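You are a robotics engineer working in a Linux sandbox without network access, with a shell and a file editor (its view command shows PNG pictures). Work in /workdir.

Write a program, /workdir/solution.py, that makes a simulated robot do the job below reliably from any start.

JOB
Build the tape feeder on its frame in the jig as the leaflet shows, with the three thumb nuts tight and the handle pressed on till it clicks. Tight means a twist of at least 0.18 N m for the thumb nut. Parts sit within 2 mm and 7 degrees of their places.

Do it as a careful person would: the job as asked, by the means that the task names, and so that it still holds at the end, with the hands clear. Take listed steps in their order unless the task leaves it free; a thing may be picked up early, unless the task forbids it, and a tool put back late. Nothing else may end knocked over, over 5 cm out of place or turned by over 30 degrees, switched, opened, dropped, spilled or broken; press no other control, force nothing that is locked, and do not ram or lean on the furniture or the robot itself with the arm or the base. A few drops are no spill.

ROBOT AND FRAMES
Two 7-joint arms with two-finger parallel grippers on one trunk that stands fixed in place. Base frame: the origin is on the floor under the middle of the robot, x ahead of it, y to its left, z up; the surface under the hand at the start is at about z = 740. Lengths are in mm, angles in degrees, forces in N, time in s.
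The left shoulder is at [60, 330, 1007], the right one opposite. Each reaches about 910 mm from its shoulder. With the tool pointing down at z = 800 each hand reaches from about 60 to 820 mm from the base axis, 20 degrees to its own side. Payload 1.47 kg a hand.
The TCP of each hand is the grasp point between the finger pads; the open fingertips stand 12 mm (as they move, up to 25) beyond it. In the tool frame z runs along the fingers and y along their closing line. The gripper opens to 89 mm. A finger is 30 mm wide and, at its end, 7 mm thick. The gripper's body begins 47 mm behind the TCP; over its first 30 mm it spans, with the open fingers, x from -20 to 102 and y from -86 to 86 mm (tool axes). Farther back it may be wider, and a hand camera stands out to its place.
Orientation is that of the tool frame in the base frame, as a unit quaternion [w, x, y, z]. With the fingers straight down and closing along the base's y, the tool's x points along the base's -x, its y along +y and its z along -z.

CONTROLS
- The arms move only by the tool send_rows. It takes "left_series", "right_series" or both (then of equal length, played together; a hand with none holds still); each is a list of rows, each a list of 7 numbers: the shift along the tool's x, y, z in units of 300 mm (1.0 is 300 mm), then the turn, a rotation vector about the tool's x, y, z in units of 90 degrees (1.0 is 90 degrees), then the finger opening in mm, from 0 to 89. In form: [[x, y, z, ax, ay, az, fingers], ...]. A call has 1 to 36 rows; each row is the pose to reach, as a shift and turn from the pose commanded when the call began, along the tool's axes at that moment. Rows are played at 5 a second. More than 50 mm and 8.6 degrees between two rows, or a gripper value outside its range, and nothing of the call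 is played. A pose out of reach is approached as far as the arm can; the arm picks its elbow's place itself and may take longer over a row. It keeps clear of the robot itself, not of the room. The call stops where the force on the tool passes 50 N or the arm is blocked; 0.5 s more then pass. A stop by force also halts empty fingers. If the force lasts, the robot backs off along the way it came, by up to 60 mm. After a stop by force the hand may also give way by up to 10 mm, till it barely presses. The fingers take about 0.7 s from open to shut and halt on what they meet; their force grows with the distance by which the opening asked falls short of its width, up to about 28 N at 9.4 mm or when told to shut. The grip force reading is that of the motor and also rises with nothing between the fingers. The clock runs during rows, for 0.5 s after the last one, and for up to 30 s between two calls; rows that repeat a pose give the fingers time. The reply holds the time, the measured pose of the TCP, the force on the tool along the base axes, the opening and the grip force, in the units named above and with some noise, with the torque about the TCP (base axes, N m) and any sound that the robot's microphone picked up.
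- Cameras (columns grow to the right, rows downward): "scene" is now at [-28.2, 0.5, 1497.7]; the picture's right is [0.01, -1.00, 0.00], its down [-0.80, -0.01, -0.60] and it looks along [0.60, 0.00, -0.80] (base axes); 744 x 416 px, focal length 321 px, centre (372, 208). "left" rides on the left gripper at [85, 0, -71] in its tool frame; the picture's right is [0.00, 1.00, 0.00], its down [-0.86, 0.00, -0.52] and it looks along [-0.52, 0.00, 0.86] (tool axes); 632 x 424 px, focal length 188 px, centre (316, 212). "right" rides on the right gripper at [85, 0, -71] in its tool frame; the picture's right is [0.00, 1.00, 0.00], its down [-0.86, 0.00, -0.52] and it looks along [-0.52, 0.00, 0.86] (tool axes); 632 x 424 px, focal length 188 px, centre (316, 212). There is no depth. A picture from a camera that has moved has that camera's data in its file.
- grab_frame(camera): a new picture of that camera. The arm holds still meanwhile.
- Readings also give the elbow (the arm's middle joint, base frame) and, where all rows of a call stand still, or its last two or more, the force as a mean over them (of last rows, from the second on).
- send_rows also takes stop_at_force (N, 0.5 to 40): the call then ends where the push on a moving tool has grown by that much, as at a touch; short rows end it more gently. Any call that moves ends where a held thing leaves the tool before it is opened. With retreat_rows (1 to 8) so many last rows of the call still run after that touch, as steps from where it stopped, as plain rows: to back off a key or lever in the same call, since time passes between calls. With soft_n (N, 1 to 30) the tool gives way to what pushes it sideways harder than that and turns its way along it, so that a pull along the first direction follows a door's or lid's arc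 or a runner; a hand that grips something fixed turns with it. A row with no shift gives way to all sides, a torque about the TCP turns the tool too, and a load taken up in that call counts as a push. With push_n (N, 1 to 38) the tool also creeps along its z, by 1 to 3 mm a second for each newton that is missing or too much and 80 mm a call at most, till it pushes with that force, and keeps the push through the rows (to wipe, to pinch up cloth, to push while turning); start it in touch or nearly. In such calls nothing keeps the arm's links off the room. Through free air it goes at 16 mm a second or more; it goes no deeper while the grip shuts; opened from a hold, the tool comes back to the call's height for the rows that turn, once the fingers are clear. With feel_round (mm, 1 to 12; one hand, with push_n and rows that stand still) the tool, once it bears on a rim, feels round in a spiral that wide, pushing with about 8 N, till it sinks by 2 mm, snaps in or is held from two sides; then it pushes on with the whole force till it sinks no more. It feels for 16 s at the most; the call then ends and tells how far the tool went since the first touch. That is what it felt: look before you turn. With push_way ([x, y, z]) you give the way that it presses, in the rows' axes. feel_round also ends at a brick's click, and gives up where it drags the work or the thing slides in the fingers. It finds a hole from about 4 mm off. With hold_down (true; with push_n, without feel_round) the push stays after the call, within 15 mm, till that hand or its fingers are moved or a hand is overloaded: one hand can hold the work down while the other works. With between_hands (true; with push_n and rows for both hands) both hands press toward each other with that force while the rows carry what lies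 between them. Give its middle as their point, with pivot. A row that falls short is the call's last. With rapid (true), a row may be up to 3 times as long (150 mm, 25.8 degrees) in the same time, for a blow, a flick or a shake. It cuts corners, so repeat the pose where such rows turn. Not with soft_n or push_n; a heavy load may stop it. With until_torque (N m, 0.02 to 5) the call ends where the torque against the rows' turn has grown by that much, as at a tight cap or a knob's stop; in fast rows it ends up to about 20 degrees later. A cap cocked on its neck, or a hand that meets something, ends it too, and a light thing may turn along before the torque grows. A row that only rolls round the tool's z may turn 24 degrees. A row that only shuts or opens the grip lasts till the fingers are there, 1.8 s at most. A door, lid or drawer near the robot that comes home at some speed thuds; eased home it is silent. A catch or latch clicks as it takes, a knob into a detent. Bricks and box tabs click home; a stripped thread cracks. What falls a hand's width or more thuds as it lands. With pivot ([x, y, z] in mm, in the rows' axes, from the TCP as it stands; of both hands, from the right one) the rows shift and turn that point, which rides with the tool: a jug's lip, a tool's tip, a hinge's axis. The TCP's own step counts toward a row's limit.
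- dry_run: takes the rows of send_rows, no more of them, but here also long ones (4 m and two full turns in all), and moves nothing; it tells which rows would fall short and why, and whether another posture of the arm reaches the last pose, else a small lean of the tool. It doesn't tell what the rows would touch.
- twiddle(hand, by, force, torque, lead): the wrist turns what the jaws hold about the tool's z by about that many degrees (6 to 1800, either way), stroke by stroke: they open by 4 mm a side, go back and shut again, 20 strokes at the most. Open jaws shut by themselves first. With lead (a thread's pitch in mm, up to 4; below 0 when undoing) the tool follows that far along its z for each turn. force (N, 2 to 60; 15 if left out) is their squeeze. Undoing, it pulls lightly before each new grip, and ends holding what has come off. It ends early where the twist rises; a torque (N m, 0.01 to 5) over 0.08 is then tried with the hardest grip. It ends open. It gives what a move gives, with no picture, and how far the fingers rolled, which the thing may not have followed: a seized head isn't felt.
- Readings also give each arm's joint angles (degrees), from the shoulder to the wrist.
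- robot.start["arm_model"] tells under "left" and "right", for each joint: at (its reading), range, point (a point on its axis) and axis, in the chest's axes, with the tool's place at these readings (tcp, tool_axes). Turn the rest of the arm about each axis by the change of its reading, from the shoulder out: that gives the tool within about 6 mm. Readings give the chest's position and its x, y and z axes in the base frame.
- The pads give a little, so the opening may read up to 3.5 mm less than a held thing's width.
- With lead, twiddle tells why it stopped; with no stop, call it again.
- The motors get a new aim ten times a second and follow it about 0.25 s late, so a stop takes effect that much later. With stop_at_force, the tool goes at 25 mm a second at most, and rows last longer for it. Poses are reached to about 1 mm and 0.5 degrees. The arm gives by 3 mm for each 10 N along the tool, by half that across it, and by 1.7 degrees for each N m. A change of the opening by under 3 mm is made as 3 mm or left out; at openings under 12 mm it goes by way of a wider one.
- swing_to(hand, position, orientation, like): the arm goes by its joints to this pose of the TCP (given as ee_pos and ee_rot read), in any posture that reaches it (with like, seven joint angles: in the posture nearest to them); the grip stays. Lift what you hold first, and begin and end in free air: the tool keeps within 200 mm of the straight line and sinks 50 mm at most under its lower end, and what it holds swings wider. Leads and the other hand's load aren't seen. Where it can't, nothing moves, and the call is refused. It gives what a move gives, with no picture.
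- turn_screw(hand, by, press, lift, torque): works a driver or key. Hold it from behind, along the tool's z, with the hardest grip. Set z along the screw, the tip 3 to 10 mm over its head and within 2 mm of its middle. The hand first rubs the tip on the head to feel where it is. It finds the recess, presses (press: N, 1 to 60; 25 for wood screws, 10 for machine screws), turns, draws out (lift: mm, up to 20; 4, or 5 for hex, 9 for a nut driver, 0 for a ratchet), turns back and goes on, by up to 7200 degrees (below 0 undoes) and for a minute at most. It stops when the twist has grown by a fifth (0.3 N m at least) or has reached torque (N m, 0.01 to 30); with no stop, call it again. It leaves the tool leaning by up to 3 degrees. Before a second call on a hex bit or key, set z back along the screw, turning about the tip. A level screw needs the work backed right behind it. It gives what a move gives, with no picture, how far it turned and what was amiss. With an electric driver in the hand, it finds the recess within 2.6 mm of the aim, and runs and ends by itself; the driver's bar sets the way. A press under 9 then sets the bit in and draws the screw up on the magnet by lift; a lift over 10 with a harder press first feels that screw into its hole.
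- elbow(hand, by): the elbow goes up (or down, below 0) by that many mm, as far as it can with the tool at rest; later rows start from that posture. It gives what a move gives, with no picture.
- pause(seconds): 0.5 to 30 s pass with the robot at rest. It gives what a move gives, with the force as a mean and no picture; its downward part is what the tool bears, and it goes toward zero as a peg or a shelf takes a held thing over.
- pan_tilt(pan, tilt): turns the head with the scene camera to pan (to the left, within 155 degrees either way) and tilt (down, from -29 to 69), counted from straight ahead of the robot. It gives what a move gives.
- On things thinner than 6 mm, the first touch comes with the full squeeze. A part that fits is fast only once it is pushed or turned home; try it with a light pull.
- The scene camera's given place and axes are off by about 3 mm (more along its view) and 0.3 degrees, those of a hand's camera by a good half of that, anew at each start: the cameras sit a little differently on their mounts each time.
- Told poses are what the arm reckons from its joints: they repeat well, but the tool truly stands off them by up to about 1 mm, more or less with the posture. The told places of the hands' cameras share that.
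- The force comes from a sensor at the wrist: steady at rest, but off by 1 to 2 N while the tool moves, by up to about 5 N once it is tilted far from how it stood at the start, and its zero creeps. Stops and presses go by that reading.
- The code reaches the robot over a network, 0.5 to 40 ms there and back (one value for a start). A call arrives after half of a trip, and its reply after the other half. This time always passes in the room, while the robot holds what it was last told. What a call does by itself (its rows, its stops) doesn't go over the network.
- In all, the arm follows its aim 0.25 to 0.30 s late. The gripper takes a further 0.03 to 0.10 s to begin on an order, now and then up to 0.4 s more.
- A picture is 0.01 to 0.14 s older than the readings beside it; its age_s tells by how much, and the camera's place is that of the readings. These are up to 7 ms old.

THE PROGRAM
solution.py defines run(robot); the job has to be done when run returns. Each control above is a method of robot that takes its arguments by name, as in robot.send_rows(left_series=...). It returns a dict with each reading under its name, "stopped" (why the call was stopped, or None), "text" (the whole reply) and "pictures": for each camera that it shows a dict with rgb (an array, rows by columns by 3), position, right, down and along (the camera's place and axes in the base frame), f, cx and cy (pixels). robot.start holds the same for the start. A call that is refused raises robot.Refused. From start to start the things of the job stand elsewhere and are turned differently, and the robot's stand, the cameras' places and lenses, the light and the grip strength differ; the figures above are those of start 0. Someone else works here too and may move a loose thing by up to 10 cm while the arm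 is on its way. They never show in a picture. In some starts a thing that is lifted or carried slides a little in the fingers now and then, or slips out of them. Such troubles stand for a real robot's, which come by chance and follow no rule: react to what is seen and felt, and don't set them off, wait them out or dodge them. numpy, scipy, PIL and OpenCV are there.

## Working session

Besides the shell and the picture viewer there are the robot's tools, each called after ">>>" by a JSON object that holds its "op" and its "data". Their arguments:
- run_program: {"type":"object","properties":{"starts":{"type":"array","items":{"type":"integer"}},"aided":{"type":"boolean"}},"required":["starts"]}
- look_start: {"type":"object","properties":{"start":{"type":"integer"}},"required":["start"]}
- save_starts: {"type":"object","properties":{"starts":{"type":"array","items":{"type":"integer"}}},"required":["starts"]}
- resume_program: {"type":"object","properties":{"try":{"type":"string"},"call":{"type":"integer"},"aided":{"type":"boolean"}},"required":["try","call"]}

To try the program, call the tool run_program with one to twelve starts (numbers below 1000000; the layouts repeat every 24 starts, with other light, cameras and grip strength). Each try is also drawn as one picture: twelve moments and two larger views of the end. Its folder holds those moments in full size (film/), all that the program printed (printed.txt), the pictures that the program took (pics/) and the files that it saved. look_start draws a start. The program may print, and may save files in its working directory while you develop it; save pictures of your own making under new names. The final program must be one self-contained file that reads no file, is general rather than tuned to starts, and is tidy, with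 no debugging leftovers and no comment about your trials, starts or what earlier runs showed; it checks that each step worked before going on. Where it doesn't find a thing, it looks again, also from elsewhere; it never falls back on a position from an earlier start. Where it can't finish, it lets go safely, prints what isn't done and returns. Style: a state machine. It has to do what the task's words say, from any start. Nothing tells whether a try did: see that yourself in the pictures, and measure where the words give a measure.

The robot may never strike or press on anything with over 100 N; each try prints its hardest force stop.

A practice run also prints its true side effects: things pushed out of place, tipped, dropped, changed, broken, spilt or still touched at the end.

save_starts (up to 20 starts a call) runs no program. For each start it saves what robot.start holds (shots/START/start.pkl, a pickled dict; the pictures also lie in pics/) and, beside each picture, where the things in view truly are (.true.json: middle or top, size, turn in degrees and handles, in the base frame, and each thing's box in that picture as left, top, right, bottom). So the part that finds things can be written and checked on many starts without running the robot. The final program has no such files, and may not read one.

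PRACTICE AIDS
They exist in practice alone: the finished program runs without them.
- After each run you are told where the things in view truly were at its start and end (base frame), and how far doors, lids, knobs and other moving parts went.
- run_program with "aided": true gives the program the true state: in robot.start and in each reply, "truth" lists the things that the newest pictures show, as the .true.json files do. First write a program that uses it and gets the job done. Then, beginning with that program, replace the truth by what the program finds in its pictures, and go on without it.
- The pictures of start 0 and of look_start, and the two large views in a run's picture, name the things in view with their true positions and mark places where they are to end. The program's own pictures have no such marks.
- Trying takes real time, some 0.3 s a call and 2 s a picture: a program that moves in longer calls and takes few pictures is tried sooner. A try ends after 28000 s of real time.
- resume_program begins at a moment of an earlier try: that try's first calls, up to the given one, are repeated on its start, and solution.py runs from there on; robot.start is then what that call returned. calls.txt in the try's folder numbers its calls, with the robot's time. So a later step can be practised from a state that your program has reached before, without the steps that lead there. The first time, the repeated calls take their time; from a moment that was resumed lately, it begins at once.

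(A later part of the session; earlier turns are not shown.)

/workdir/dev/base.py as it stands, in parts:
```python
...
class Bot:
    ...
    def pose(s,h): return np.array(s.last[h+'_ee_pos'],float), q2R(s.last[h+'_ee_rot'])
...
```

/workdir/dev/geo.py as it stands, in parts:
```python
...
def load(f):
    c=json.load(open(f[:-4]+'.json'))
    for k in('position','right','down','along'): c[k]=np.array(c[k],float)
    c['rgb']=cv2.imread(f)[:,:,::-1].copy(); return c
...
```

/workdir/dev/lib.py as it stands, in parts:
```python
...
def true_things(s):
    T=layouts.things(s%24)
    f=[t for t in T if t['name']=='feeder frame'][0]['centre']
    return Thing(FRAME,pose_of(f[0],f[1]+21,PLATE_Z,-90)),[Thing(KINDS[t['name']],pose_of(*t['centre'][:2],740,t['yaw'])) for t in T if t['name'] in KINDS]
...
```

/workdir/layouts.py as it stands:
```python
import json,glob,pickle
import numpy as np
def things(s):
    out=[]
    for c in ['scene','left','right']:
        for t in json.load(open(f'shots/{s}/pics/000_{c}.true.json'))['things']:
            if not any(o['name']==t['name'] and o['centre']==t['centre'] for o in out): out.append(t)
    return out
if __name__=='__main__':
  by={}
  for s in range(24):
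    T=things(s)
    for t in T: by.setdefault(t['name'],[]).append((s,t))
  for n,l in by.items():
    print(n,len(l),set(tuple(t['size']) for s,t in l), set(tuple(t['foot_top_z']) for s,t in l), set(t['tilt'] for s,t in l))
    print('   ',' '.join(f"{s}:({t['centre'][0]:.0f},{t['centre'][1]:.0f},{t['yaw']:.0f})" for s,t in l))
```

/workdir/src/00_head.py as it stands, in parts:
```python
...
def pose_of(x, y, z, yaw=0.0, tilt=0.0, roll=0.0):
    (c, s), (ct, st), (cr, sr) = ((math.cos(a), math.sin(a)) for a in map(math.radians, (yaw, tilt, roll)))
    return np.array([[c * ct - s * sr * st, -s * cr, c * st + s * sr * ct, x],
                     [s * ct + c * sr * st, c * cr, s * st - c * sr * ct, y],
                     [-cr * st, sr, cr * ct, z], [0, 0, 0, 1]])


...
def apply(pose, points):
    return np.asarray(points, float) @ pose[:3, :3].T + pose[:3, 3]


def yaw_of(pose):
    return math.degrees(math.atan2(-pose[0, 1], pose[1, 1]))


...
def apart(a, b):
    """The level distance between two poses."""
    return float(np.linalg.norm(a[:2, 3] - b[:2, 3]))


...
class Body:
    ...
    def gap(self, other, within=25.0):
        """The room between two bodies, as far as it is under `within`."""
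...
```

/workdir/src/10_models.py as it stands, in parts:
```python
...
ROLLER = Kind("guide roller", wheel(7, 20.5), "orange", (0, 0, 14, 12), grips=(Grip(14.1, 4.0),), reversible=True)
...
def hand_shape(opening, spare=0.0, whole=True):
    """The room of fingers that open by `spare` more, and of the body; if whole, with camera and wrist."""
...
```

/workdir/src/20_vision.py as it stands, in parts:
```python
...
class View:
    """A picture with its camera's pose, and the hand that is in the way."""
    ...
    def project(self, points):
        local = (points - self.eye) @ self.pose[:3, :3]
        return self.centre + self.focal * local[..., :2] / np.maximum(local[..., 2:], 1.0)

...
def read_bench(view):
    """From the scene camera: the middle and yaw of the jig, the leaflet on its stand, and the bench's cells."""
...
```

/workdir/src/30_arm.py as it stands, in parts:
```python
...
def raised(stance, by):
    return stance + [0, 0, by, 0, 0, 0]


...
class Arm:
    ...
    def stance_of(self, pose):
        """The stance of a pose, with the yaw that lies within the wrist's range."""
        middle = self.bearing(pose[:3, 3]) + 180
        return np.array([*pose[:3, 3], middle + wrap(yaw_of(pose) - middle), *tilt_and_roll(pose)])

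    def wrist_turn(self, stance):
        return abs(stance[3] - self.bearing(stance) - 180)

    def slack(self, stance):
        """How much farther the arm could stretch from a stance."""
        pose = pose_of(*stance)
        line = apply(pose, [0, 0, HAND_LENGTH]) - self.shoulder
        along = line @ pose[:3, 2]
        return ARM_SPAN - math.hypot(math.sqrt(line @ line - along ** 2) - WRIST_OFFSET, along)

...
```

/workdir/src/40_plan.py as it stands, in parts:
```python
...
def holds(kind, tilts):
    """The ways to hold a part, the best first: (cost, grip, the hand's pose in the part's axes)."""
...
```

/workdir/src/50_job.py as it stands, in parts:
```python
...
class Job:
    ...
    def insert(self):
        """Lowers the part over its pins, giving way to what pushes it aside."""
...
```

```bash
cd /workdir && cat > dev/far.py <<'EOF'
import sys; sys.path.insert(0,'dev')
from lib import *
import json
from PIL import Image
def pic(path):
    d=json.load(open(path+'.json')); d['rgb']=np.array(Image.open(path+'.png').convert('RGB')); return d
class Fake:
    def __init__(s,n): s.start=pickle.load(open(f'shots/{n}/start.pkl','rb'))
if __name__=='__main__':
    p=pic('runs/042_start1002/pics/009_scene'); print({k:v for k,v in p.items() if k!='rgb'})
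    for t in layouts.things(18):
        if 'leaf' in t['name'] or 'roller' in t['name'] or 'stand' in t['name']: print(t)
EOF
python dev/far.py; cat dev/layouts.py | head -30; sed -n 1,244p src/00_head.py
```

```text
{'position': [-25.1, -0.1, 1502.0], 'right': [-0.001, -1.0, 0.0], 'down': [-0.7666, 0.0008, -0.6421], 'along': [0.6421, -0.0006, -0.7666], 'f': 334.1, 'cx': 372.0, 'cy': 208.0, 'age_s': 0.019}
{'name': 'guide roller', 'centre': [654.0, 119.0, 750.0], 'size': [14.0, 14.0, 20.0], 'yaw': 3.0, 'tilt': 0, 'foot_top_z': [740.0, 761.0]}
{'name': 'guide roller', 'centre': [849.0, 400.0, 750.0], 'size': [14.0, 14.0, 20.0], 'yaw': -143.0, 'tilt': 0, 'foot_top_z': [740.0, 761.0]}
"""Builds the tape feeder on its frame, in the order of the leaflet.

Lengths are in mm, angles in degrees, forces in N. A pose is a 4 x 4 matrix. A stance is a hand's
[x, y, z, yaw, tilt, roll]: its TCP, its turn about the vertical, its lean about the closing line,
and the slope of that line.
The hand's own axes have z up along the fingers, y along the closing line and the camera at -x.
"""
import itertools
import math
from contextlib import suppress
from dataclasses import dataclass, replace
from enum import Enum, auto
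from functools import cache, cached_property, partial

import cv2
import numpy as np
from scipy.optimize import least_squares
from scipy.spatial import ConvexHull
from scipy.spatial.transform import Rotation

BENCH_Z = 740.0


# ---------------------------------------------------------------- geometry

def pose_of(x, y, z, yaw=0.0, tilt=0.0, roll=0.0):
    (c, s), (ct, st), (cr, sr) = ((math.cos(a), math.sin(a)) for a in map(math.radians, (yaw, tilt, roll)))
    return np.array([[c * ct - s * sr * st, -s * cr, c * st + s * sr * ct, x],
                     [s * ct + c * sr * st, c * cr, s * st - c * sr * ct, y],
                     [-cr * st, sr, cr * ct, z], [0, 0, 0, 1]])


def twist(values):
    """The pose of a shift (three values) and a rotation vector (three more)."""
    pose = np.eye(4)
    pose[:3, :3] = cv2.Rodrigues(np.radians(np.asarray(values[3:], float)))[0]
    pose[:3, 3] = values[:3]
    return pose


def twist_of(pose):
    return np.r_[pose[:3, 3], Rotation.from_matrix(pose[:3, :3]).as_rotvec(degrees=True)]


def inverse(pose):
    return np.linalg.inv(pose)


def apply(pose, points):
    return np.asarray(points, float) @ pose[:3, :3].T + pose[:3, 3]


def yaw_of(pose):
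    return math.degrees(math.atan2(-pose[0, 1], pose[1, 1]))


def tilt_and_roll(pose):
    return np.degrees([math.atan2(-pose[2, 0], pose[2, 2]), math.asin(np.clip(pose[2, 1], -1, 1))])


def lean_of(pose):
    return math.degrees(math.acos(np.clip(pose[2, 2], -1, 1)))


def wrap(angle, period=360.0):
    return (angle + period / 2) % period - period / 2


def apart(a, b):
    """The level distance between two poses."""
    return float(np.linalg.norm(a[:2, 3] - b[:2, 3]))


@dataclass
class Prism:
    """An upright convex prism; without height it is a mark on a face.

    `edges` tells which of its edges show in pictures: t(op), b(ottom), s(ides).
    """
    outline: np.ndarray
    low: float
    high: float
    edges: str = "t"


def disc(x, y, radius, low, high, edges="t", sides=None):
    count = sides or int(np.clip(2.4 * radius, 12, 48))
    angles = np.arange(count) * 2 * np.pi / count
    reach = radius / math.cos(math.pi / count)
    corners = np.stack([x + reach * np.sin(angles), y - reach * np.cos(angles)], 1)
    return Prism(corners, low, high, edges)


def block(x, y, length, width, low, high, edges="t"):
    corners = np.array([[-1, -1], [1, -1], [1, 1], [-1, 1]]) * [length / 2, width / 2] + [x, y]
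    return Prism(corners, low, high, edges)


def ring(x, y, radius, z):
    return disc(x, y, radius, z, z)


class Shape:
    """A thing made of prisms: tells its visible edges, what it hides and how near points are."""

    def __init__(self, *prisms, spacing=2.5):
        self.prisms, self.firsts = prisms, []
        planes, samples, wire = [], [], []
        for prism in prisms:
            sides = np.roll(prism.outline, -1, 0) - prism.outline
            lengths = np.linalg.norm(sides, axis=1)
            ways = np.c_[sides / lengths[:, None], np.zeros(len(sides))]
            normals = np.cross(ways, [0, 0, 1])
            if prism.high > prism.low:
                self.firsts.append(len(planes))
                planes += [[*n, -n[:2] @ p] for n, p in zip(normals, prism.outline)]
                planes += [[0, 0, 1, -prism.high], [0, 0, -1, prism.low]]
            for i, corner in enumerate(prism.outline):
                wire += [[*(corner + f * sides[i]), z] for z in {prism.low, prism.high}
                         for f in (0, *self._spread(lengths[i], 4.0))]
                for key, z in (("t", prism.high), ("b", prism.low)):
                    if key in prism.edges:
                        samples += [[[*(corner + f * sides[i]), z], ways[i], ways[i], -ways[i]]
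                                    for f in self._spread(lengths[i], spacing)]
                if "s" in prism.edges:
                    height = prism.high - prism.low
                    samples += [[[*corner, prism.low + f * height], [0, 0, 1], normals[i - 1], normals[i]]
                                for f in self._spread(height, spacing)]
        self.planes = np.array(planes, float)
        self.samples = np.array(samples, float).reshape(-1, 4, 3)
        self.wire = np.array(wire)
        self.box = self.wire.min(0), self.wire.max(0)
        self.radius = float(np.linalg.norm(self.wire[:, :2], axis=1).max())

    @staticmethod
    def _spread(length, spacing):
        count = max(1, round(length / spacing))
        return (np.arange(count) + 0.5) / count

    @cached_property
    def all_round(self):
        """The same shape with all of its edges, for seeing it from any side."""
        return Shape(*(replace(prism, edges="tbs" if prism.high > prism.low + 3 else "tb")
                       if prism.high > prism.low + 1.5 else prism for prism in self.prisms))

    @cached_property
    def filling(self):
        """Points that fill the shape evenly."""
        points = np.random.default_rng(0).uniform(*self.box, (8000, 3))
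        return points[self.distance(points) < 0]

    @cached_property
    def middle(self):
        return self.filling.mean(0)

    @cached_property
    def hull(self):
        """The faces of its hull: their normals, each divided by the face's distance from the middle."""
        planes = np.unique(ConvexHull(self.wire - self.middle).equations.round(5), axis=0)
        return planes[:, :3] / -planes[:, 3:]

    @cached_property
    def rests(self):
        """For each face of the hull, which way is up in the shape's axes once it has toppled from there."""
        downs = self.hull
        for _ in range(12):
            downs = self.hull[(downs @ self.hull.T).argmax(1)]
        return -downs / np.linalg.norm(downs, axis=1, keepdims=True)

    def settle(self, ups):
        """Which ways end up, in the shape's axes, when it is left on the bench with those ways up."""
        return self.rests[(ups @ self.hull.T).argmin(-1)]

    @cached_property
    def aspects(self):
        """Ways to look at the shape, and for each of them some points on the edges seen and their directions."""
        sights = Rotation.random(300, 0).apply([0, 0, 1])
        seen = [np.stack(self.edges(self.middle + 200 * sight), 1) for sight in sights]
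        return sights, np.array([edges[np.linspace(0, len(edges) - 1, 56).astype(int)] for edges in seen])

    @cached_property
    def usual_count(self):
        """How many points on its edges show, on the average."""
        return np.mean([len(self.edges(self.middle + 200 * sight)[0]) for sight in self.aspects[0][:40]])

    def encloses(self, points, margin):
        return ((points > self.box[0] - margin) & (points < self.box[1] + margin)).all(-1)

    def distance(self, points):
        """How far each point is outside the shape, at the least; below zero inside."""
        depth = points @ self.planes[:, :3].T + self.planes[:, 3]
        return np.maximum.reduceat(depth, self.firsts, axis=1).min(1)

    def hides(self, points, eye):
        depth = points @ self.planes[:, :3].T + self.planes[:, 3] + 0.1
        slope = (eye - points) @ self.planes[:, :3].T
        slope[slope == 0] = 1e-9
        crossing = -depth / slope
        enter = np.maximum.reduceat(np.where(slope < 0, crossing, 0), self.firsts, axis=1)
        leave = np.minimum.reduceat(np.where(slope > 0, crossing, 1), self.firsts, axis=1)
        return (np.maximum(enter, 0) < np.minimum(leave, 1)).any(1)

    def edges(self, eye):
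        """Points on the edges that show from `eye`, and the edges' directions there."""
        points, ways, before, after = self.samples.transpose(1, 0, 2)
        sight = eye - points
        outline = (sight * before).sum(1) * (sight * after).sum(1) <= 0
        points, ways = points[outline], ways[outline]
        shown = ~self.hides(points, eye)
        return points[shown], ways[shown]


@dataclass(eq=False)
class Body:
    shape: Shape
    pose: np.ndarray
    clear: bool = False

    @property
    def wire(self):
        return apply(self.pose, self.shape.wire)

    @property
    def lowest(self):
        return float(self.wire[:, 2].min())

    @property
    def reach(self):
        """How far the body extends from its origin, seen from above, at the most."""
        return self.shape.radius + self.shape.box[1][2] * np.linalg.norm(self.pose[:2, 2])

    def hides(self, points, eye):
        back = inverse(self.pose)
        return self.shape.hides(apply(back, points), apply(back, eye))

    def gap(self, other, within=25.0):
        """The room between two bodies, as far as it is under `within`."""
        gap = within
        for one, two in ((self, other), (other, self)):
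            points = apply(inverse(one.pose) @ two.pose, two.shape.wire)
            near = one.shape.encloses(points, within)
            if near.any():
                gap = min(gap, float(one.shape.distance(points[near]).min()))
        return gapcat: dev/layouts.py: No such file or directory
```

```bash
cd /workdir && cat src/10_models.py
```

```text
# ---------------------------------------------------------------- the feeder

@dataclass(frozen=True)
class Grip:
    """Where the fingers take a part, in the part's axes."""
    width: float
    depth: float                # the height of the fingertips over the part's base
    yaw: float = 0.0            # 0: closing along the part's y
    x: float = 0.0
    slides: tuple = (0, -5, 5)  # where the middle of upright pads may lie, across the closing line
    cost: float = 0.0
    spare: float = 6.0          # how far the fingers open to let go


@dataclass(eq=False)
class Kind:
    name: str
    shape: Shape
    paint: str                  # the colour by which it is found ...
    patch: tuple                # ... and the x, y, z and breadth of that colour
    period: float = 0.0         # the turn after which it looks the same; 0 if it is round
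    grips: tuple = ()
    least: float = 0.66         # the share of its edges that must show in a picture
    clear: bool = False
    other_paints: tuple = ()    # the colours that show when it has fallen over
    reversible: bool = False    # whether it is the same upside down

    @property
    def play(self):
        """How far its turn between flat pads is in doubt: only a long part shows it better than they set it."""
        return 1.0 if self.shape.radius > 100 else 0.05

    @property
    def least_fallen(self):
        """The score that it must reach in a search for it, however it lies."""
        return 0.6 if self.clear else 0.9

    @property
    def paints(self):
        return {self.paint, *self.other_paints}

    @cached_property
    def painted(self):
        """Points in the coloured portion of the part."""
        x, y, z, _ = self.patch
        if self.clear:
            return np.array([[x + a, y + b, z] for a in range(-40, 41, 5) for b in (-3, 3)])
        return self.shape.filling[:40]

    def alike(self, one, two, shift, turn):
        """Whether two poses of the part are all one, to within that shift and turn."""
        change = inverse(one) @ two
        return np.linalg.norm(change[:3, 3]) < shift and lean_of(change) < turn \
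            and (not self.period or abs(wrap(yaw_of(change), self.period)) < turn)


def bore(height, x=0, y=0):
    return [ring(x, y, 2.5, z) for z in (0, height)]


def wheel(radius, height, *more):
    return Shape(disc(0, 0, radius, 0, height, "tbs"), *bore(height), *more, spacing=2.0)


def gear(radius, height):
    return Shape(disc(0, 0, radius, 0, 5, "tb"), disc(0, 0, 7.7, 5, height, "s"), *bore(height))


def pin(x, y, top, shoulder=0.0, radius=2.2):
    foot = [disc(x, y, 4.5, 0, shoulder, "tbs")] if shoulder else []
    return [*foot, disc(x, y, radius, shoulder, top - 1.5, "s"), disc(x, y, radius, shoulder, top, "")]


def standoff(x, y):
    post = disc(x, y, 4.76, 0, STANDOFF_TOP, "tbs", sides=6)
    return [post, disc(x, y, 2.5, STANDOFF_TOP, STUD_TOP - 1.5, "s"), disc(x, y, 2.5, 0, STUD_TOP, "")]


PLATE_Z = BENCH_Z + 11.7        # the frame's axes: x along it, z up from the top of its plate
STANDOFF_TOP, STUD_TOP = 21.7, 33.3
STUDS = ((-141, -32), (39, 32), (143, 1))

FRAME = Kind("frame", Shape(
    block(0, 0, 310, 102, -3.7, 0), block(176, 25, 42, 32, -3.7, 0), block(176, 24.7, 21, 4.8, 0, 14, "tbs"),
    block(3, -47.6, 296, 5, 0, 21.3, "tbs"), block(-16, 48.4, 154, 5, 0, 21.3, "tbs"),
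    *pin(-72.8, -14.7, 21), *pin(-102.4, -9.5, 21, 5), *pin(-123, 15, 21, 10.5),
    *pin(-38.6, 5.3, 15), *pin(-38.6, -34.7, 15), *pin(-2, -3, 12, 4.7), *pin(56, -31, 12, 4.7),
    *pin(-61, 27, 21), *pin(-9, 29, 21), *pin(97, -25, 21), *pin(87, 25, 21), *pin(116.5, 25, 21),
    *pin(137, -17, 8, radius=1.3), *pin(137, -33, 8, radius=1.3),
    *(prism for stud in STUDS for prism in standoff(*stud)), spacing=4.0), "grey", (20.5, 0, 0, 90), 360,
    least=0.55)
JIG = Shape(
    block(20.5, 0, 371, 125, -11.7, -3.7, "tb"),
    block(-160, -20, 10, 30, -3.7, 1.5), block(200.5, 24.5, 7, 25, -3.7, 1.5),
    *(block(x, y, 30, 10, -3.7, 1.5) for x, y in ((-34, 56.5), (104.5, 56.5), (-88, -56.5), (102, -56.5))),
    *(disc(x, y, 4.2, -3.7, -1) for x in (-155, 195) for y in (-53.5, 53.5)), spacing=4.0)

WHITE_GEAR = Kind("white gear", gear(21.2, 20.5), "white", (0, 0, 5, 30), 0, (Grip(14.7, 7.5),),
                  other_paints=("grey",))
YELLOW_GEAR = Kind("yellow gear", gear(22.0, 14), "yellow", (0, 0, 5, 30), 0, (Grip(14.7, 6.3),))
SPROCKET = Kind("sprocket wheel", Shape(disc(0, 0, 23.2, 0, 10), *bore(10), ring(0, 0, 5, 10), ring(0, 0, 8.85, 10)),
                "grey", (0, 0, 10, 33), grips=(Grip(46.7, 2.0),), other_paints=("yellow",))
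STEPPER = Kind("stepper drive", Shape(
    *(block(0, 0, 27.7, 27.7, z, z + 2, "tb") for z in (6.3, 19)), block(0, 0, 14.2, 12, 21, 21),
    Prism(np.array([[-3, -4], [3, -4], [4, -3], [4, 3], [3, 4], [-3, 4], [-4, 3], [-4, -3]]) * 3.44, 8.3, 19, "s"),
    *(disc(6.5, y, 5.2, 0, 8) for y in (-20, 20)), *bore(8, 6.5, -20), *bore(8, 6.5, 20),
    disc(0, 0, 5.2, 0, 6.3, ""),
    spacing=2.0), "grey", (0, 0, 21, 22), 360, (Grip(27.5, 10.0, x=-6, slides=(-7.5,)), Grip(27.5, 9.0, 90, cost=1)),
    other_paints=("yellow",))
CARD = Kind("control card", Shape(
    block(0, 0, 70, 40, 0, 1.8), block(-2, 0, 26, 14, 1.8, 12.5, "tbs"), block(-2, 0, 20.6, 7.7, 12.5, 12.5),
    block(21.9, 6.9, 11, 11, 1.8, 2.8), block(-24.6, -9, 7.9, 5.9, 1.8, 2.8), spacing=2.0),
    "white", (-2, 0, 11, 15), 360, (Grip(14.0, 3.8, x=-2, slides=(0,)), Grip(26.0, 4.5, 90, -2, cost=1.5)),
    other_paints=("grey", "deep green"))
ROLLER = Kind("guide roller", wheel(7, 20.5), "orange", (0, 0, 14, 12), grips=(Grip(14.1, 4.0),), reversible=True)
LEVER = Kind("latch lever", Shape(
    disc(-37, 0, 8, 0, 14, "tbs"), *bore(14, -37), block(-1, 0, 60, 12, 0, 14, "tb"),
    block(36.7, 0, 16, 20, 0, 18.3, "tbs"), spacing=2.0), "red", (0, 0, 12, 24), 360,
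    (Grip(12.0, 4.0, x=-15, slides=(0,), spare=3.3), Grip(12.0, 3.0, x=10, slides=(0,), cost=1)), 0.62)
PEEL_WHEEL = Kind("peel wheel", wheel(18, 17, ring(0, 0, 5.9, 17), ring(0, 0, 12.9, 17)), "blue",
                  (0, 0, 14, 27), grips=(Grip(36.0, 3.5),))
PINCH_WHEEL = Kind("pinch wheel", wheel(11, 17), "purple", (0, 0, 14, 18), grips=(Grip(22.1, 3.5),),
                   reversible=True)
COVER = Kind("side cover", Shape(
    block(0, 0, 306, 100, 0, 3), block(0, 0, 60, 14, 3, 17, "tbs"), block(0, -39, 90, 12.2, 3, 3),
    Prism(np.array([[-145, 39], [-128.7, 32], [-128.7, 46]]), 3, 3), *(ring(*stud, 6.4, 3) for stud in STUDS)),
    "yellow", (0, -39, 3, 27), 360, (Grip(14.1, 5.0, slides=(0,)), Grip(60.0, 5.0, 90, cost=1)), 0.36, True)
NUT = Kind("thumb nut", Shape(
    disc(0, 0, 12.6, 3.5, 14, "tbs"), disc(0, 0, 7, 0, 3.5, ""), ring(0, 0, 5, 14), *bore(14),
    spacing=2.0), "dark", (0, 0, 12, 21), grips=(Grip(25.6, 4.0, slides=(0,), spare=12),))
HANDLE = Kind("handle", Shape(block(0, 0, 38, 22, 0, 25.7, "tbs"), block(0, 0, 22, 5.5, 0, 0), spacing=2.0),
              "blue", (0, 0, 20, 24), 180, (Grip(22.1, 7.0, slides=(0,)), Grip(38.0, 7.0, 90, cost=1)), 0.72)


@dataclass(eq=False)
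class Step:
    """A part and its seat in the frame's axes; `entry` is how far over the seat it meets its pins."""
    kind: Kind
    seat: np.ndarray
    entry: float


LEAFLET = (
    Step(WHITE_GEAR, pose_of(-72.8, -14.7, 0), 21),
    Step(YELLOW_GEAR, pose_of(-102.4, -9.5, 5), 16),
    Step(SPROCKET, pose_of(-123, 15, 10.5), 10.5),
    Step(STEPPER, pose_of(-45.3, -14.8, 0), 15),
    Step(CARD, pose_of(27, -17, 4.7), 7.3),
    Step(ROLLER, pose_of(-61, 27, 0), 21),
    Step(ROLLER, pose_of(-9, 29, 0), 21),
    Step(LEVER, pose_of(134, -25, 0), 21),
    Step(PINCH_WHEEL, pose_of(116.5, 25, 0), 21),
    Step(PEEL_WHEEL, pose_of(87, 25, 0), 21),
    Step(COVER, pose_of(0, 0, STANDOFF_TOP), STUD_TOP - STANDOFF_TOP),
    *(Step(NUT, pose_of(*stud, STANDOFF_TOP + 3), STUD_TOP - STANDOFF_TOP - 3) for stud in STUDS),
    Step(HANDLE, pose_of(176, 24.7, 0), 14),
)


class Thing(Body):
    """A part where it is thought to be; `fallen` if it does not stand upright on the bench or its seat."""

    def __init__(self, kind, pose, fallen=False):
        super().__init__(kind.shape.all_round if fallen else kind.shape, pose, kind.clear)
        self.kind, self.fallen, self.score = kind, fallen, 0.0


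# ---------------------------------------------------------------- the hand

def finger_reach(opening):
    """How far the fingertips stand beyond the TCP."""
    return float(np.interp(opening, (0, 15, 25, 35, 45, 55, 70, 89),
                           (24.5, 25.2, 25.1, 24.5, 23.4, 21.8, 18.5, 12.2)))


@cache
def hand_shape(opening, spare=0.0, whole=True):
    """The room of fingers that open by `spare` more, and of the body; if whole, with camera and wrist."""
    tip, inner = -finger_reach(opening), opening / 2
    prisms = [block(-6, 0, 60, 116, 47, 140, "")]
    for side in (-1, 1):
        for length, thickness, low, high in ((30, 6.5, 0, 42), (19, 12, 10, 42), (34, 40, 38, 47 - tip)):
            thickness += spare / 2
            prisms.append(block(0, side * (inner + thickness / 2), length, thickness, tip + low, tip + high, ""))
    if whole:
        prisms += [block(-72, 0, 76, 56, 47, 110, ""), disc(0, 0, 55, 120, 300, "", sides=8)]
    return Shape(*prisms)
```

```bash
cd /workdir && cat layouts.py | head -30; cat > dev/far2.py <<'EOF'
import sys; sys.path.insert(0,'dev')
from far import *
for f in glob.glob('shots/18/pics/*.true.json'):
    d=json.load(open(f))
    for t in (d if isinstance(d,list) else d.get('things',[])):
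        if 'leaf' in t['name']: print(f,t)
jig,leaf,bench=read_bench(View(pic('runs/042_start1002/pics/009_scene')))
print(leaf.pose, leaf.shape.box, yaw_of(leaf.pose))
frame,things=true_things(18)
arms=[Arm(Fake(18),s) for s in ('left','right')]
r=[t for t in things if t.kind is ROLLER and t.pose[0,3]>800][0]
for t in things:
    if apart(t.pose,r.pose)<250: print(t.kind.name,t.pose[:2,3])
arm=arms[0]
for cost,grip,hold in holds(ROLLER,(0,20,33,39,45,51,57,65)):
    out=[]
    for turn in range(0,360,15):
        st=arm.stance_of(r.pose@pose_of(0,0,0,turn)@hold)
        if arm.wrist_turn(st)<70:
            out.append((round(st[3]),round(arm.slack(st)),round(arm.slack(raised(st,70))),round(Body(hand_shape(grip.width,9),pose_of(*st)).gap(leaf),1)))
    print(round(st[4]),sorted(out))
EOF
python dev/far2.py
```

```text
import json,glob,pickle
import numpy as np
def things(s):
    out=[]
    for c in ['scene','left','right']:
        for t in json.load(open(f'shots/{s}/pics/000_{c}.true.json'))['things']:
            if not any(o['name']==t['name'] and o['centre']==t['centre'] for o in out): out.append(t)
    return out
if __name__=='__main__':
  by={}
  for s in range(24):
    T=things(s)
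    for t in T: by.setdefault(t['name'],[]).append((s,t))
  for n,l in by.items():
    print(n,len(l),set(tuple(t['size']) for s,t in l), set(tuple(t['foot_top_z']) for s,t in l), set(t['tilt'] for s,t in l))
    print('   ',' '.join(f"{s}:({t['centre'][0]:.0f},{t['centre'][1]:.0f},{t['yaw']:.0f})" for s,t in l))
[[  0.9   -0.01   0.44 832.7 ]
 [  0.01   1.     0.   162.  ]
 [ -0.44   0.     0.9  740.  ]
 [  0.     0.     0.     1.  ]] (array([   0., -223.,    0.]), array([300., 223., 310.])) 0.5483177338452075
yellow gear [656. 407.]
sprocket wheel [685. 553.]
stepper drive [759. 344.]
guide roller [849. 400.]
0 [(127, -74, -78, -58.2), (142, -74, -78, -57.3), (157, -74, -78, -54.8), (172, -74, -78, -29.2), (187, -74, -78, -21.3), (202, -74, -78, -27.7), (217, -74, -78, -25.4), (232, -74, -78, -26.2), (247, -74, -78, -24.6)]
0 [(127, -77, -81, -62.2), (142, -78, -82, -60.8), (157, -79, -83, -56.8), (172, -79, -83, -29.9), (187, -79, -83, -25.8), (202, -79, -83, -27.8), (217, -78, -83, -24.9), (232, -78, -82, -26.7), (247, -77, -81, -24.3)]
0 [(127, -72, -76, -55.3), (142, -71, -75, -53.8), (157, -70, -74, -52.8), (172, -69, -74, -28.5), (187, -69, -73, -16.9), (202, -69, -74, -27.8), (217, -70, -74, -25.8), (232, -71, -75, -26.2), (247, -72, -76, -25.9)]
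20 [(127, -34, -37, -34.0), (142, -18, -20, -32.5), (157, -6, -7, -33.4), (172, 2, 1, -26.0), (187, 4, 3, -11.2), (202, 0, 0, -22.2), (217, -8, -10, -24.9), (232, -22, -24, -27.5), (247, -39, -42, -24.3)]
33 [(127, -13, -13, -12.4), (142, 14, 15, -13.3), (157, 34, 36, -10.7), (172, 45, 49, -12.0), (187, 48, 52, -9.0), (202, 43, 46, -13.2), (217, 29, 32, -23.4), (232, 7, 9, -27.1), (247, -21, -21, -28.7)]
39 [(127, -6, -4, -9.0), (142, 25, 29, -11.5), (157, 48, 53, -10.2), (172, 60, 67, -10.0), (187, 64, 70, -8.9), (202, 58, 64, -9.2), (217, 43, 48, -19.9), (232, 18, 21, -26.4), (247, -16, -14, -31.0)]
45 [(127, -1, 3, -7.1), (142, 35, 41, -10.2), (157, 59, 67, -9.6), (172, 72, 81, -9.0), (187, 75, 85, -8.9), (202, 70, 79, -8.8), (217, 54, 61, -16.7), (232, 27, 32, -25.4), (247, -11, -8, -33.0)]
51 [(127, 3, 9, -5.3), (142, 42, 50, -8.3), (157, 69, 78, -8.9), (172, 81, 93, -7.0), (187, 83, 96, -8.7), (202, 79, 90, -9.0), (217, 63, 72, -13.7), (232, 33, 41, -24.0), (247, -8, -3, -34.8)]
57 [(127, 5, 13, -3.3), (142, 48, 58, -6.0), (157, 75, 87, -8.1), (172, 86, 101, -5.4), (187, 86, 103, -8.6), (202, 84, 99, -9.2), (217, 70, 81, -10.9), (232, 38, 47, -24.1), (247, -7, 0, -36.4)]
65 [(127, 5, 16, -0.7), (142, 52, 64, -3.1), (157, 80, 95, -6.8), (172, 88, 106, -4.9), (187, 84, 106, -7.3), (202, 88, 105, -9.5), (217, 75, 89, -10.7), (232, 41, 53, -25.2), (247, -9, 2, -38.1)]
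```

```bash
cd /workdir && cat > dev/far3.py <<'EOF'
import sys; sys.path.insert(0,'dev')
from far import *
jig,leaf,bench=read_bench(View(pic('runs/042_start1002/pics/009_scene')))
fs=sorted(glob.glob('runs/042_start1002/pics/*_left.json'))
best=[]
for f in fs:
    p=json.load(open(f)); best.append((np.linalg.norm(np.array(p['position'])-[849,400,750]),f))
best.sort(); print(best[:5])
ims=[]
for f in ('runs/042_start1002/pics/009_scene.json',best[0][1]):
    v=View(pic(f[:-5]))
    c=v.project(np.array([[849,400,750.]]))[0].astype(int); R=70 if 'scene' in f else 140
    x0,y0=max(c[0]-R,0),max(c[1]-R,0)
    sc=700/(2*R)
    im=cv2.resize(v.rgb[y0:y0+2*R,x0:x0+2*R].astype(np.uint8),(700,700),interpolation=cv2.INTER_CUBIC)
    w=leaf.shape.wire; pts=np.r_[w[(w[:,0]<1)&(w[:,2]<1)],[[0,w[:,1].max(),z] for z in range(0,310,5)]]
    for u,vv in (v.project(apply(leaf.pose,pts))-[x0,y0]+.5)*sc: cv2.circle(im,(int(u),int(vv)),2,(255,0,255),-1)
    ims.append(im)
Image.fromarray(np.hstack(ims)).save('/tmp/far.png')
for s in range(24):
    for t in layouts.things(s):
        if t['name'] not in KINDS and 'frame' not in t['name'] and 'jig' not in t['name']: print(s,t)
EOF
python dev/far3.py
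```

```text
[(np.float64(152.80896570555012), 'runs/042_start1002/pics/208_left.json'), (np.float64(152.87396769888585), 'runs/042_start1002/pics/206_left.json'), (np.float64(160.89891236425436), 'runs/042_start1002/pics/141_left.json'), (np.float64(160.89891236425436), 'runs/042_start1002/pics/144_left.json'), (np.float64(162.29035707644493), 'runs/042_start1002/pics/100_left.json')]
```

View /tmp/far.png

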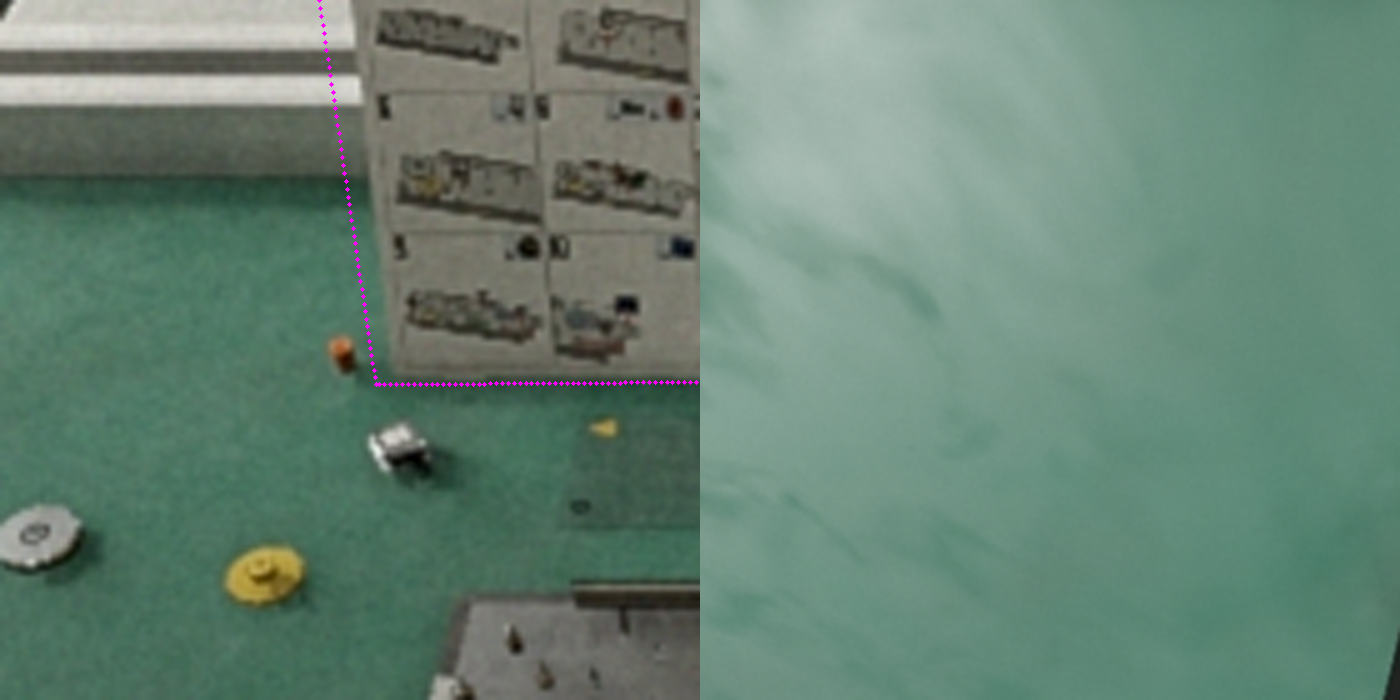

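```bash
cd /workdir && cat > dev/far4.py <<'EOF'
import sys; sys.path.insert(0,'dev')
from far import *
jig,leaf,bench=read_bench(View(pic('runs/042_start1002/pics/009_scene')))
fs=sorted(glob.glob('runs/042_start1002/pics/*_left.json'))
best=[]
for f in fs:
    p=json.load(open(f)); 
    if p['along'][0]>-0.2 and p['position'][0]>600 or np.linalg.norm(np.array(p['position'])-[849,400,750])<200: print(f[-13:],p['position'],p['along'])
EOF
python dev/far4.py | head -40; cat dev/leaf.py
```

```text
063_left.json [758.7, 400.5, 989.2] [-0.1122, -0.0024, -0.9937]
065_left.json [759.4, 140.8, 989.4] [-0.1076, -0.0003, -0.9942]
095_left.json [732.2, 362.6, 903.8] [-0.454, 0.2587, -0.8527]
098_left.json [724.6, 351.4, 842.3] [-0.4053, 0.3227, -0.8554]
100_left.json [724.6, 351.4, 842.2] [-0.4054, 0.3226, -0.8554]
141_left.json [797.9, 280.3, 844.6] [-0.267, 0.445, -0.8548]
144_left.json [797.9, 280.3, 844.6] [-0.267, 0.4448, -0.8549]
196_left.json [662.3, 386.1, 900.1] [-0.0283, -0.5193, -0.854]
200_left.json [653.0, 214.0, 900.1] [0.0271, 0.5186, -0.8546]
203_left.json [776.6, 296.2, 900.7] [-0.5202, 0.0213, -0.8538]
206_left.json [776.2, 300.6, 840.5] [-0.5148, -0.0034, -0.8574]
208_left.json [776.2, 300.7, 840.5] [-0.5145, -0.0034, -0.8575]
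228_left.json [738.9, 453.7, 870.1] [0.6985, -0.3502, -0.6241]
231_left.json [648.1, 483.9, 899.1] [0.0579, -0.5166, -0.8543]
233_left.json [742.7, 409.4, 900.1] [-0.5107, -0.0604, -0.8577]
236_left.json [668.2, 313.8, 900.4] [-0.0607, 0.512, -0.8569]
240_left.json [668.1, 314.2, 900.2] [-0.0612, 0.5124, -0.8566]
242_left.json [742.6, 408.6, 901.3] [-0.5097, -0.06, -0.8583]
245_left.json [648.3, 484.3, 900.7] [0.0579, -0.5157, -0.8548]
248_left.json [648.3, 484.1, 900.6] [0.0575, -0.5161, -0.8546]
250_left.json [743.2, 408.7, 900.4] [-0.5151, -0.0604, -0.855]
252_left.json [667.6, 313.0, 900.3] [-0.06, 0.5145, -0.8554]
255_left.json [667.5, 312.6, 900.4] [-0.0595, 0.5146, -0.8554]
257_left.json [742.6, 408.0, 900.6] [-0.5113, -0.0608, -0.8573]
259_left.json [647.7, 483.8, 899.7] [0.0581, -0.517, -0.854]
262_left.json [647.8, 483.8, 899.7] [0.0576, -0.5172, -0.8539]
264_left.json [743.4, 409.9, 901.3] [-0.5132, -0.062, -0.856]
266_left.json [668.0, 313.0, 900.1] [-0.0609, 0.5172, -0.8537]
269_left.json [668.1, 312.9, 900.2] [-0.0614, 0.5171, -0.8537]
271_left.json [742.7, 407.8, 900.5] [-0.5128, -0.0629, -0.8562]
273_left.json [647.5, 483.8, 900.3] [0.0601, -0.516, -0.8545]
276_left.json [647.6, 483.8, 900.4] [0.0598, -0.5162, -0.8544]
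278_left.json [743.2, 408.7, 901.2] [-0.5125, -0.0579, -0.8567]
280_left.json [668.0, 313.2, 899.6] [-0.0609, 0.5163, -0.8542]
281_left.json [668.1, 313.2, 899.7] [-0.0615, 0.5162, -0.8542]
284_left.json [743.1, 408.4, 900.7] [-0.5156, -0.061, -0.8546]
286_left.json [647.5, 484.4, 901.0] [0.0605, -0.515, -0.8551]
289_left.json [647.4, 483.7, 900.2] [0.0596, -0.5153, -0.8549]
291_left.json [743.0, 408.8, 900.9] [-0.5118, -0.0606, -0.857]
293_left.json [667.3, 313.9, 900.2] [-0.0601, 0.5127, -0.8565]
def run(robot):
    r=_Robot(robot); job=r.job=Job(r); _JOB.append(job); job.orient()
    arm=job.arms[1]; L=job.leaflet.pose; ims=[]
    wall=L@pose_of(4,0,0)
    for z in (1010,890):
      row=[]
      for y in (75,-75):
        p=apply(pose_of(*L[:3,3],yaw_of(L)),[-95+0.4*(z-890),y,0])
        st=arm.within_reach(np.array([p[0],p[1],z,180+yaw_of(L),55,0]))
        job.make_room(arm); arm.move(st); v=arm.look()
        a,b=np.meshgrid(np.linspace(y+110,y-110,700),np.linspace((z-740)*1.1+(10 if z>950 else 20),(z-740)*1.1-(150 if z>950 else 150),520))
        pts=apply(wall,np.dstack([0*a,a,b]))
        row.append(sample(v.rgb,v.project(pts),cv2.INTER_CUBIC))
      ims.append(np.hstack(row))
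    cv2.imwrite('leaflet.png',np.vstack(ims).clip(0,255).astype(np.uint8)[...,::-1])
```

```bash
cd /workdir && cat > dev/far4.py <<'EOF'
import sys; sys.path.insert(0,'dev')
from far import *
jig,leaf,bench=read_bench(View(pic('runs/042_start1002/pics/009_scene')))
ims=[]
for f in ('228_left','063_left'):
    v=View(pic('runs/042_start1002/pics/'+f))
    c=v.project(np.array([[849,400,770.]]))[0].astype(int); R=130
    x0,y0=max(c[0]-R,0),max(c[1]-R,0)
    sc=700/(2*R)
    im=cv2.resize(v.rgb[y0:y0+2*R,x0:x0+2*R].astype(np.uint8),(700,700),interpolation=cv2.INTER_CUBIC)
    w=leaf.shape.wire; pts=np.r_[w[(w[:,0]<1)&(w[:,2]<1)],[[0,w[:,1].max(),z] for z in range(0,310,5)]]
    for u,vv in (v.project(apply(leaf.pose,pts))-[x0,y0]+.5)*sc: cv2.circle(im,(int(u),int(vv)),2,(255,0,255),-1)
    ims.append(im)
Image.fromarray(np.hstack(ims)).save('/tmp/far.png')
EOF
python dev/far4.py
```

```text
(no output)
```

View /tmp/far.png

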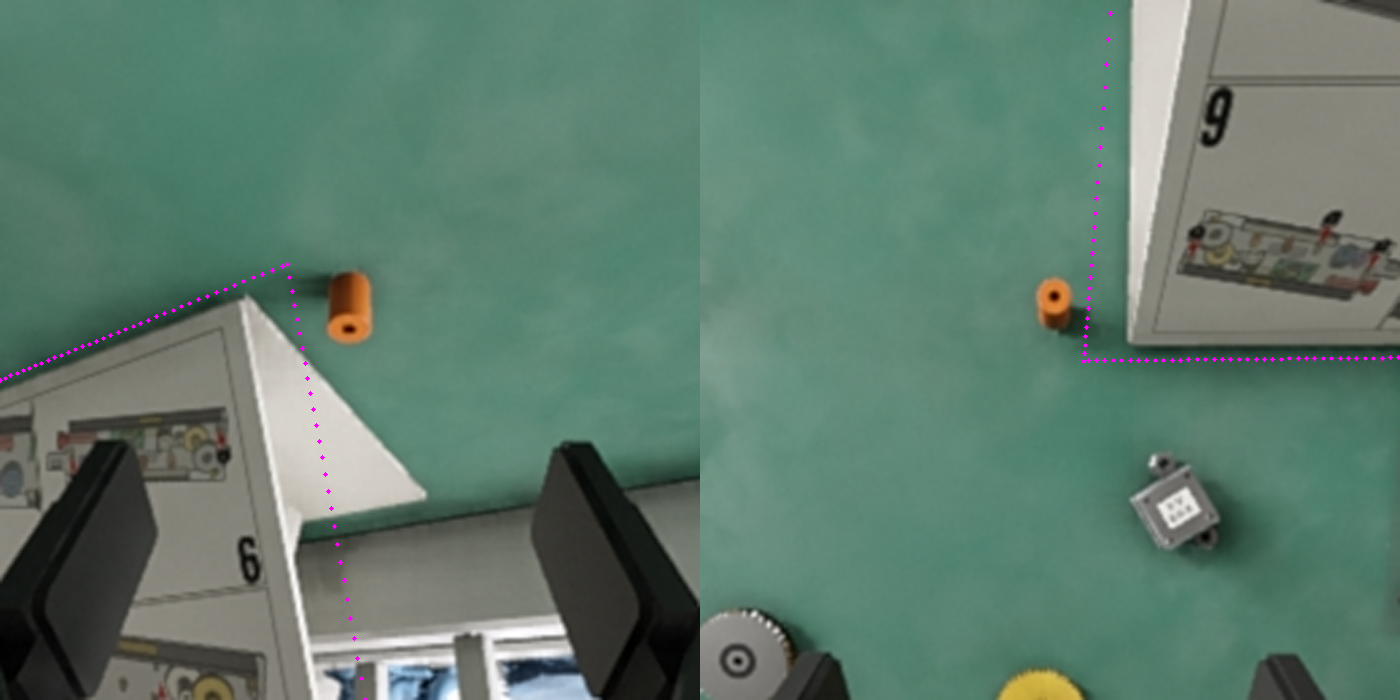

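```bash
cd /workdir && cat mk.sh; ls src; cat src/9*.py 2>/dev/null | head -80; ls dev; ls runs | grep -E '^0(3[2-9]|4)' | tr '\n' ' '; head -c 1200 runs/032_start90/trace.txt
```

```text
cat src/[0-8]*.py dev/hook.py "$@" > solution.py && python -c "import ast;ast.parse(open('solution.py').read())"
00_head.py
10_models.py
20_vision.py
25_fallen.py
30_arm.py
40_plan.py
50_job.py
base.py
drop.py
e1.py
e2.py
e3.py
e4.py
e5.py
e6.py
e7.py
ed.py
far.py
far2.py
far3.py
far4.py
fit.py
frame0.pkl
frame1.pkl
g1.py
g2.py
g3.py
g4.py
g5.py
geo.py
hook.py
leaf.py
lib.py
mkcal.py
pv.py
sk.py
skip.py
sm.py
t1.py
t10.py
t11.py
t12.py
t13.py
t14.py
t15.py
t16.py
t17.py
t18.py
t19.py
t2.py
t20.py
t21.py
t22.py
t23.py
t24.py
t25.py
t26.py
t3.py
t4.py
t5.py
t6.py
t7.py
t8.py
t9.py
torque.py
tr.py
under.py
v.py
032_start110 032_start112 032_start90 032_start91 032_start92 032_start93 033_start110 033_start134 033_start94 033_start95 033_start96 033_start97 034_start97 035_start100 035_start98 035_start99 036_start96 037_start96 038_start120 038_start122 038_start123 038_start124 038_start144 038_start96 039_start101 039_start102 039_start103 039_start104 039_start105 039_start106 040_start104 040_start107 040_start108 040_start109 040_start111 040_start128 041_start109 042_start1000 042_start1001 042_start1002 042_start1003 042_start1004 042_start1005 ORIENT white gear
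  1 t1 elbow l {'hand': 'left', 'by': 300} p[420.5 329.9 1033.8] F[0.1 -0.1 0.1] T[0.02 0.01 0.00] w88.8/0.1 j7 -170.6/-23  
  2 t6 20 l  p[346.7 538.9 957.8] F[-0.4 0.1 -0.1] T[-0.02 -0.05 0.00] w88.8/0.0 j7 -45.1/-19  
  3 t7 3 l  p[340.3 559.8 949.7] F[0.2 0.0 -0.2] T[0.00 0.03 0.00] w88.8/0.1 j7 -33.3/-19  
  4 t12 20 r  p[349.6 -520.3 954.5] F[-0.4 0.2 0.1] T[-0.01 -0.07 -0.01] w88.8/0.0 j7 -41.6/-21  
  5 t13 3 r  p[340.1 -560.7 949.5] F[-0.1 0.2 0.0] T[-0.02 -0.04 -0.01] w88.8/0.2 j7 -31.6/-23  
  6 t14 elbow r {'hand': 'right', 'by': 300} p[340.3 -560.3 949.6] F[-0.2 0.2 -0.1] T[-0.02 -0.05 -0.01] w88.8/0.0 j7 -31.6/-23  
  7 t15 pan_tilt r {'pan': 0, 'tilt': 50} p[340.3 -560.3 949.6] F[-0.2 -0.1 0.0] T[0.02 -0.04 -0.01] w88.8/0.0 j7 -31.6/-23  
  8 pic 0 scene
  9 t18 13 l  p[574.0 180.8 836.8] F[-0.1 0.2 -0.1] T[-0.03 -0.01 0.00] w88.8/0.0 j7 19.2/9  
  10 pic 1 left
  11 t22 12 l  p[573.9 180.9 836.8] F[0.1 0.3 0.1] T[-0.04 0.02 0.00] w88.8/0.1 j7 -65.3/23  
  12 t23 elbow l {'hand': 'left', 'by': 300} p[574.0 180.9 836.9] F[0.2 0.5 0.1] T[-0.07 0.03 -0.01] w88.8/0.1 j7 -65.2/23  
  13 pic 2 left
  14 t28 20 l  p[574.0 180.8 837.3] F[0.5 0.4 0.2] T[-0.0
```

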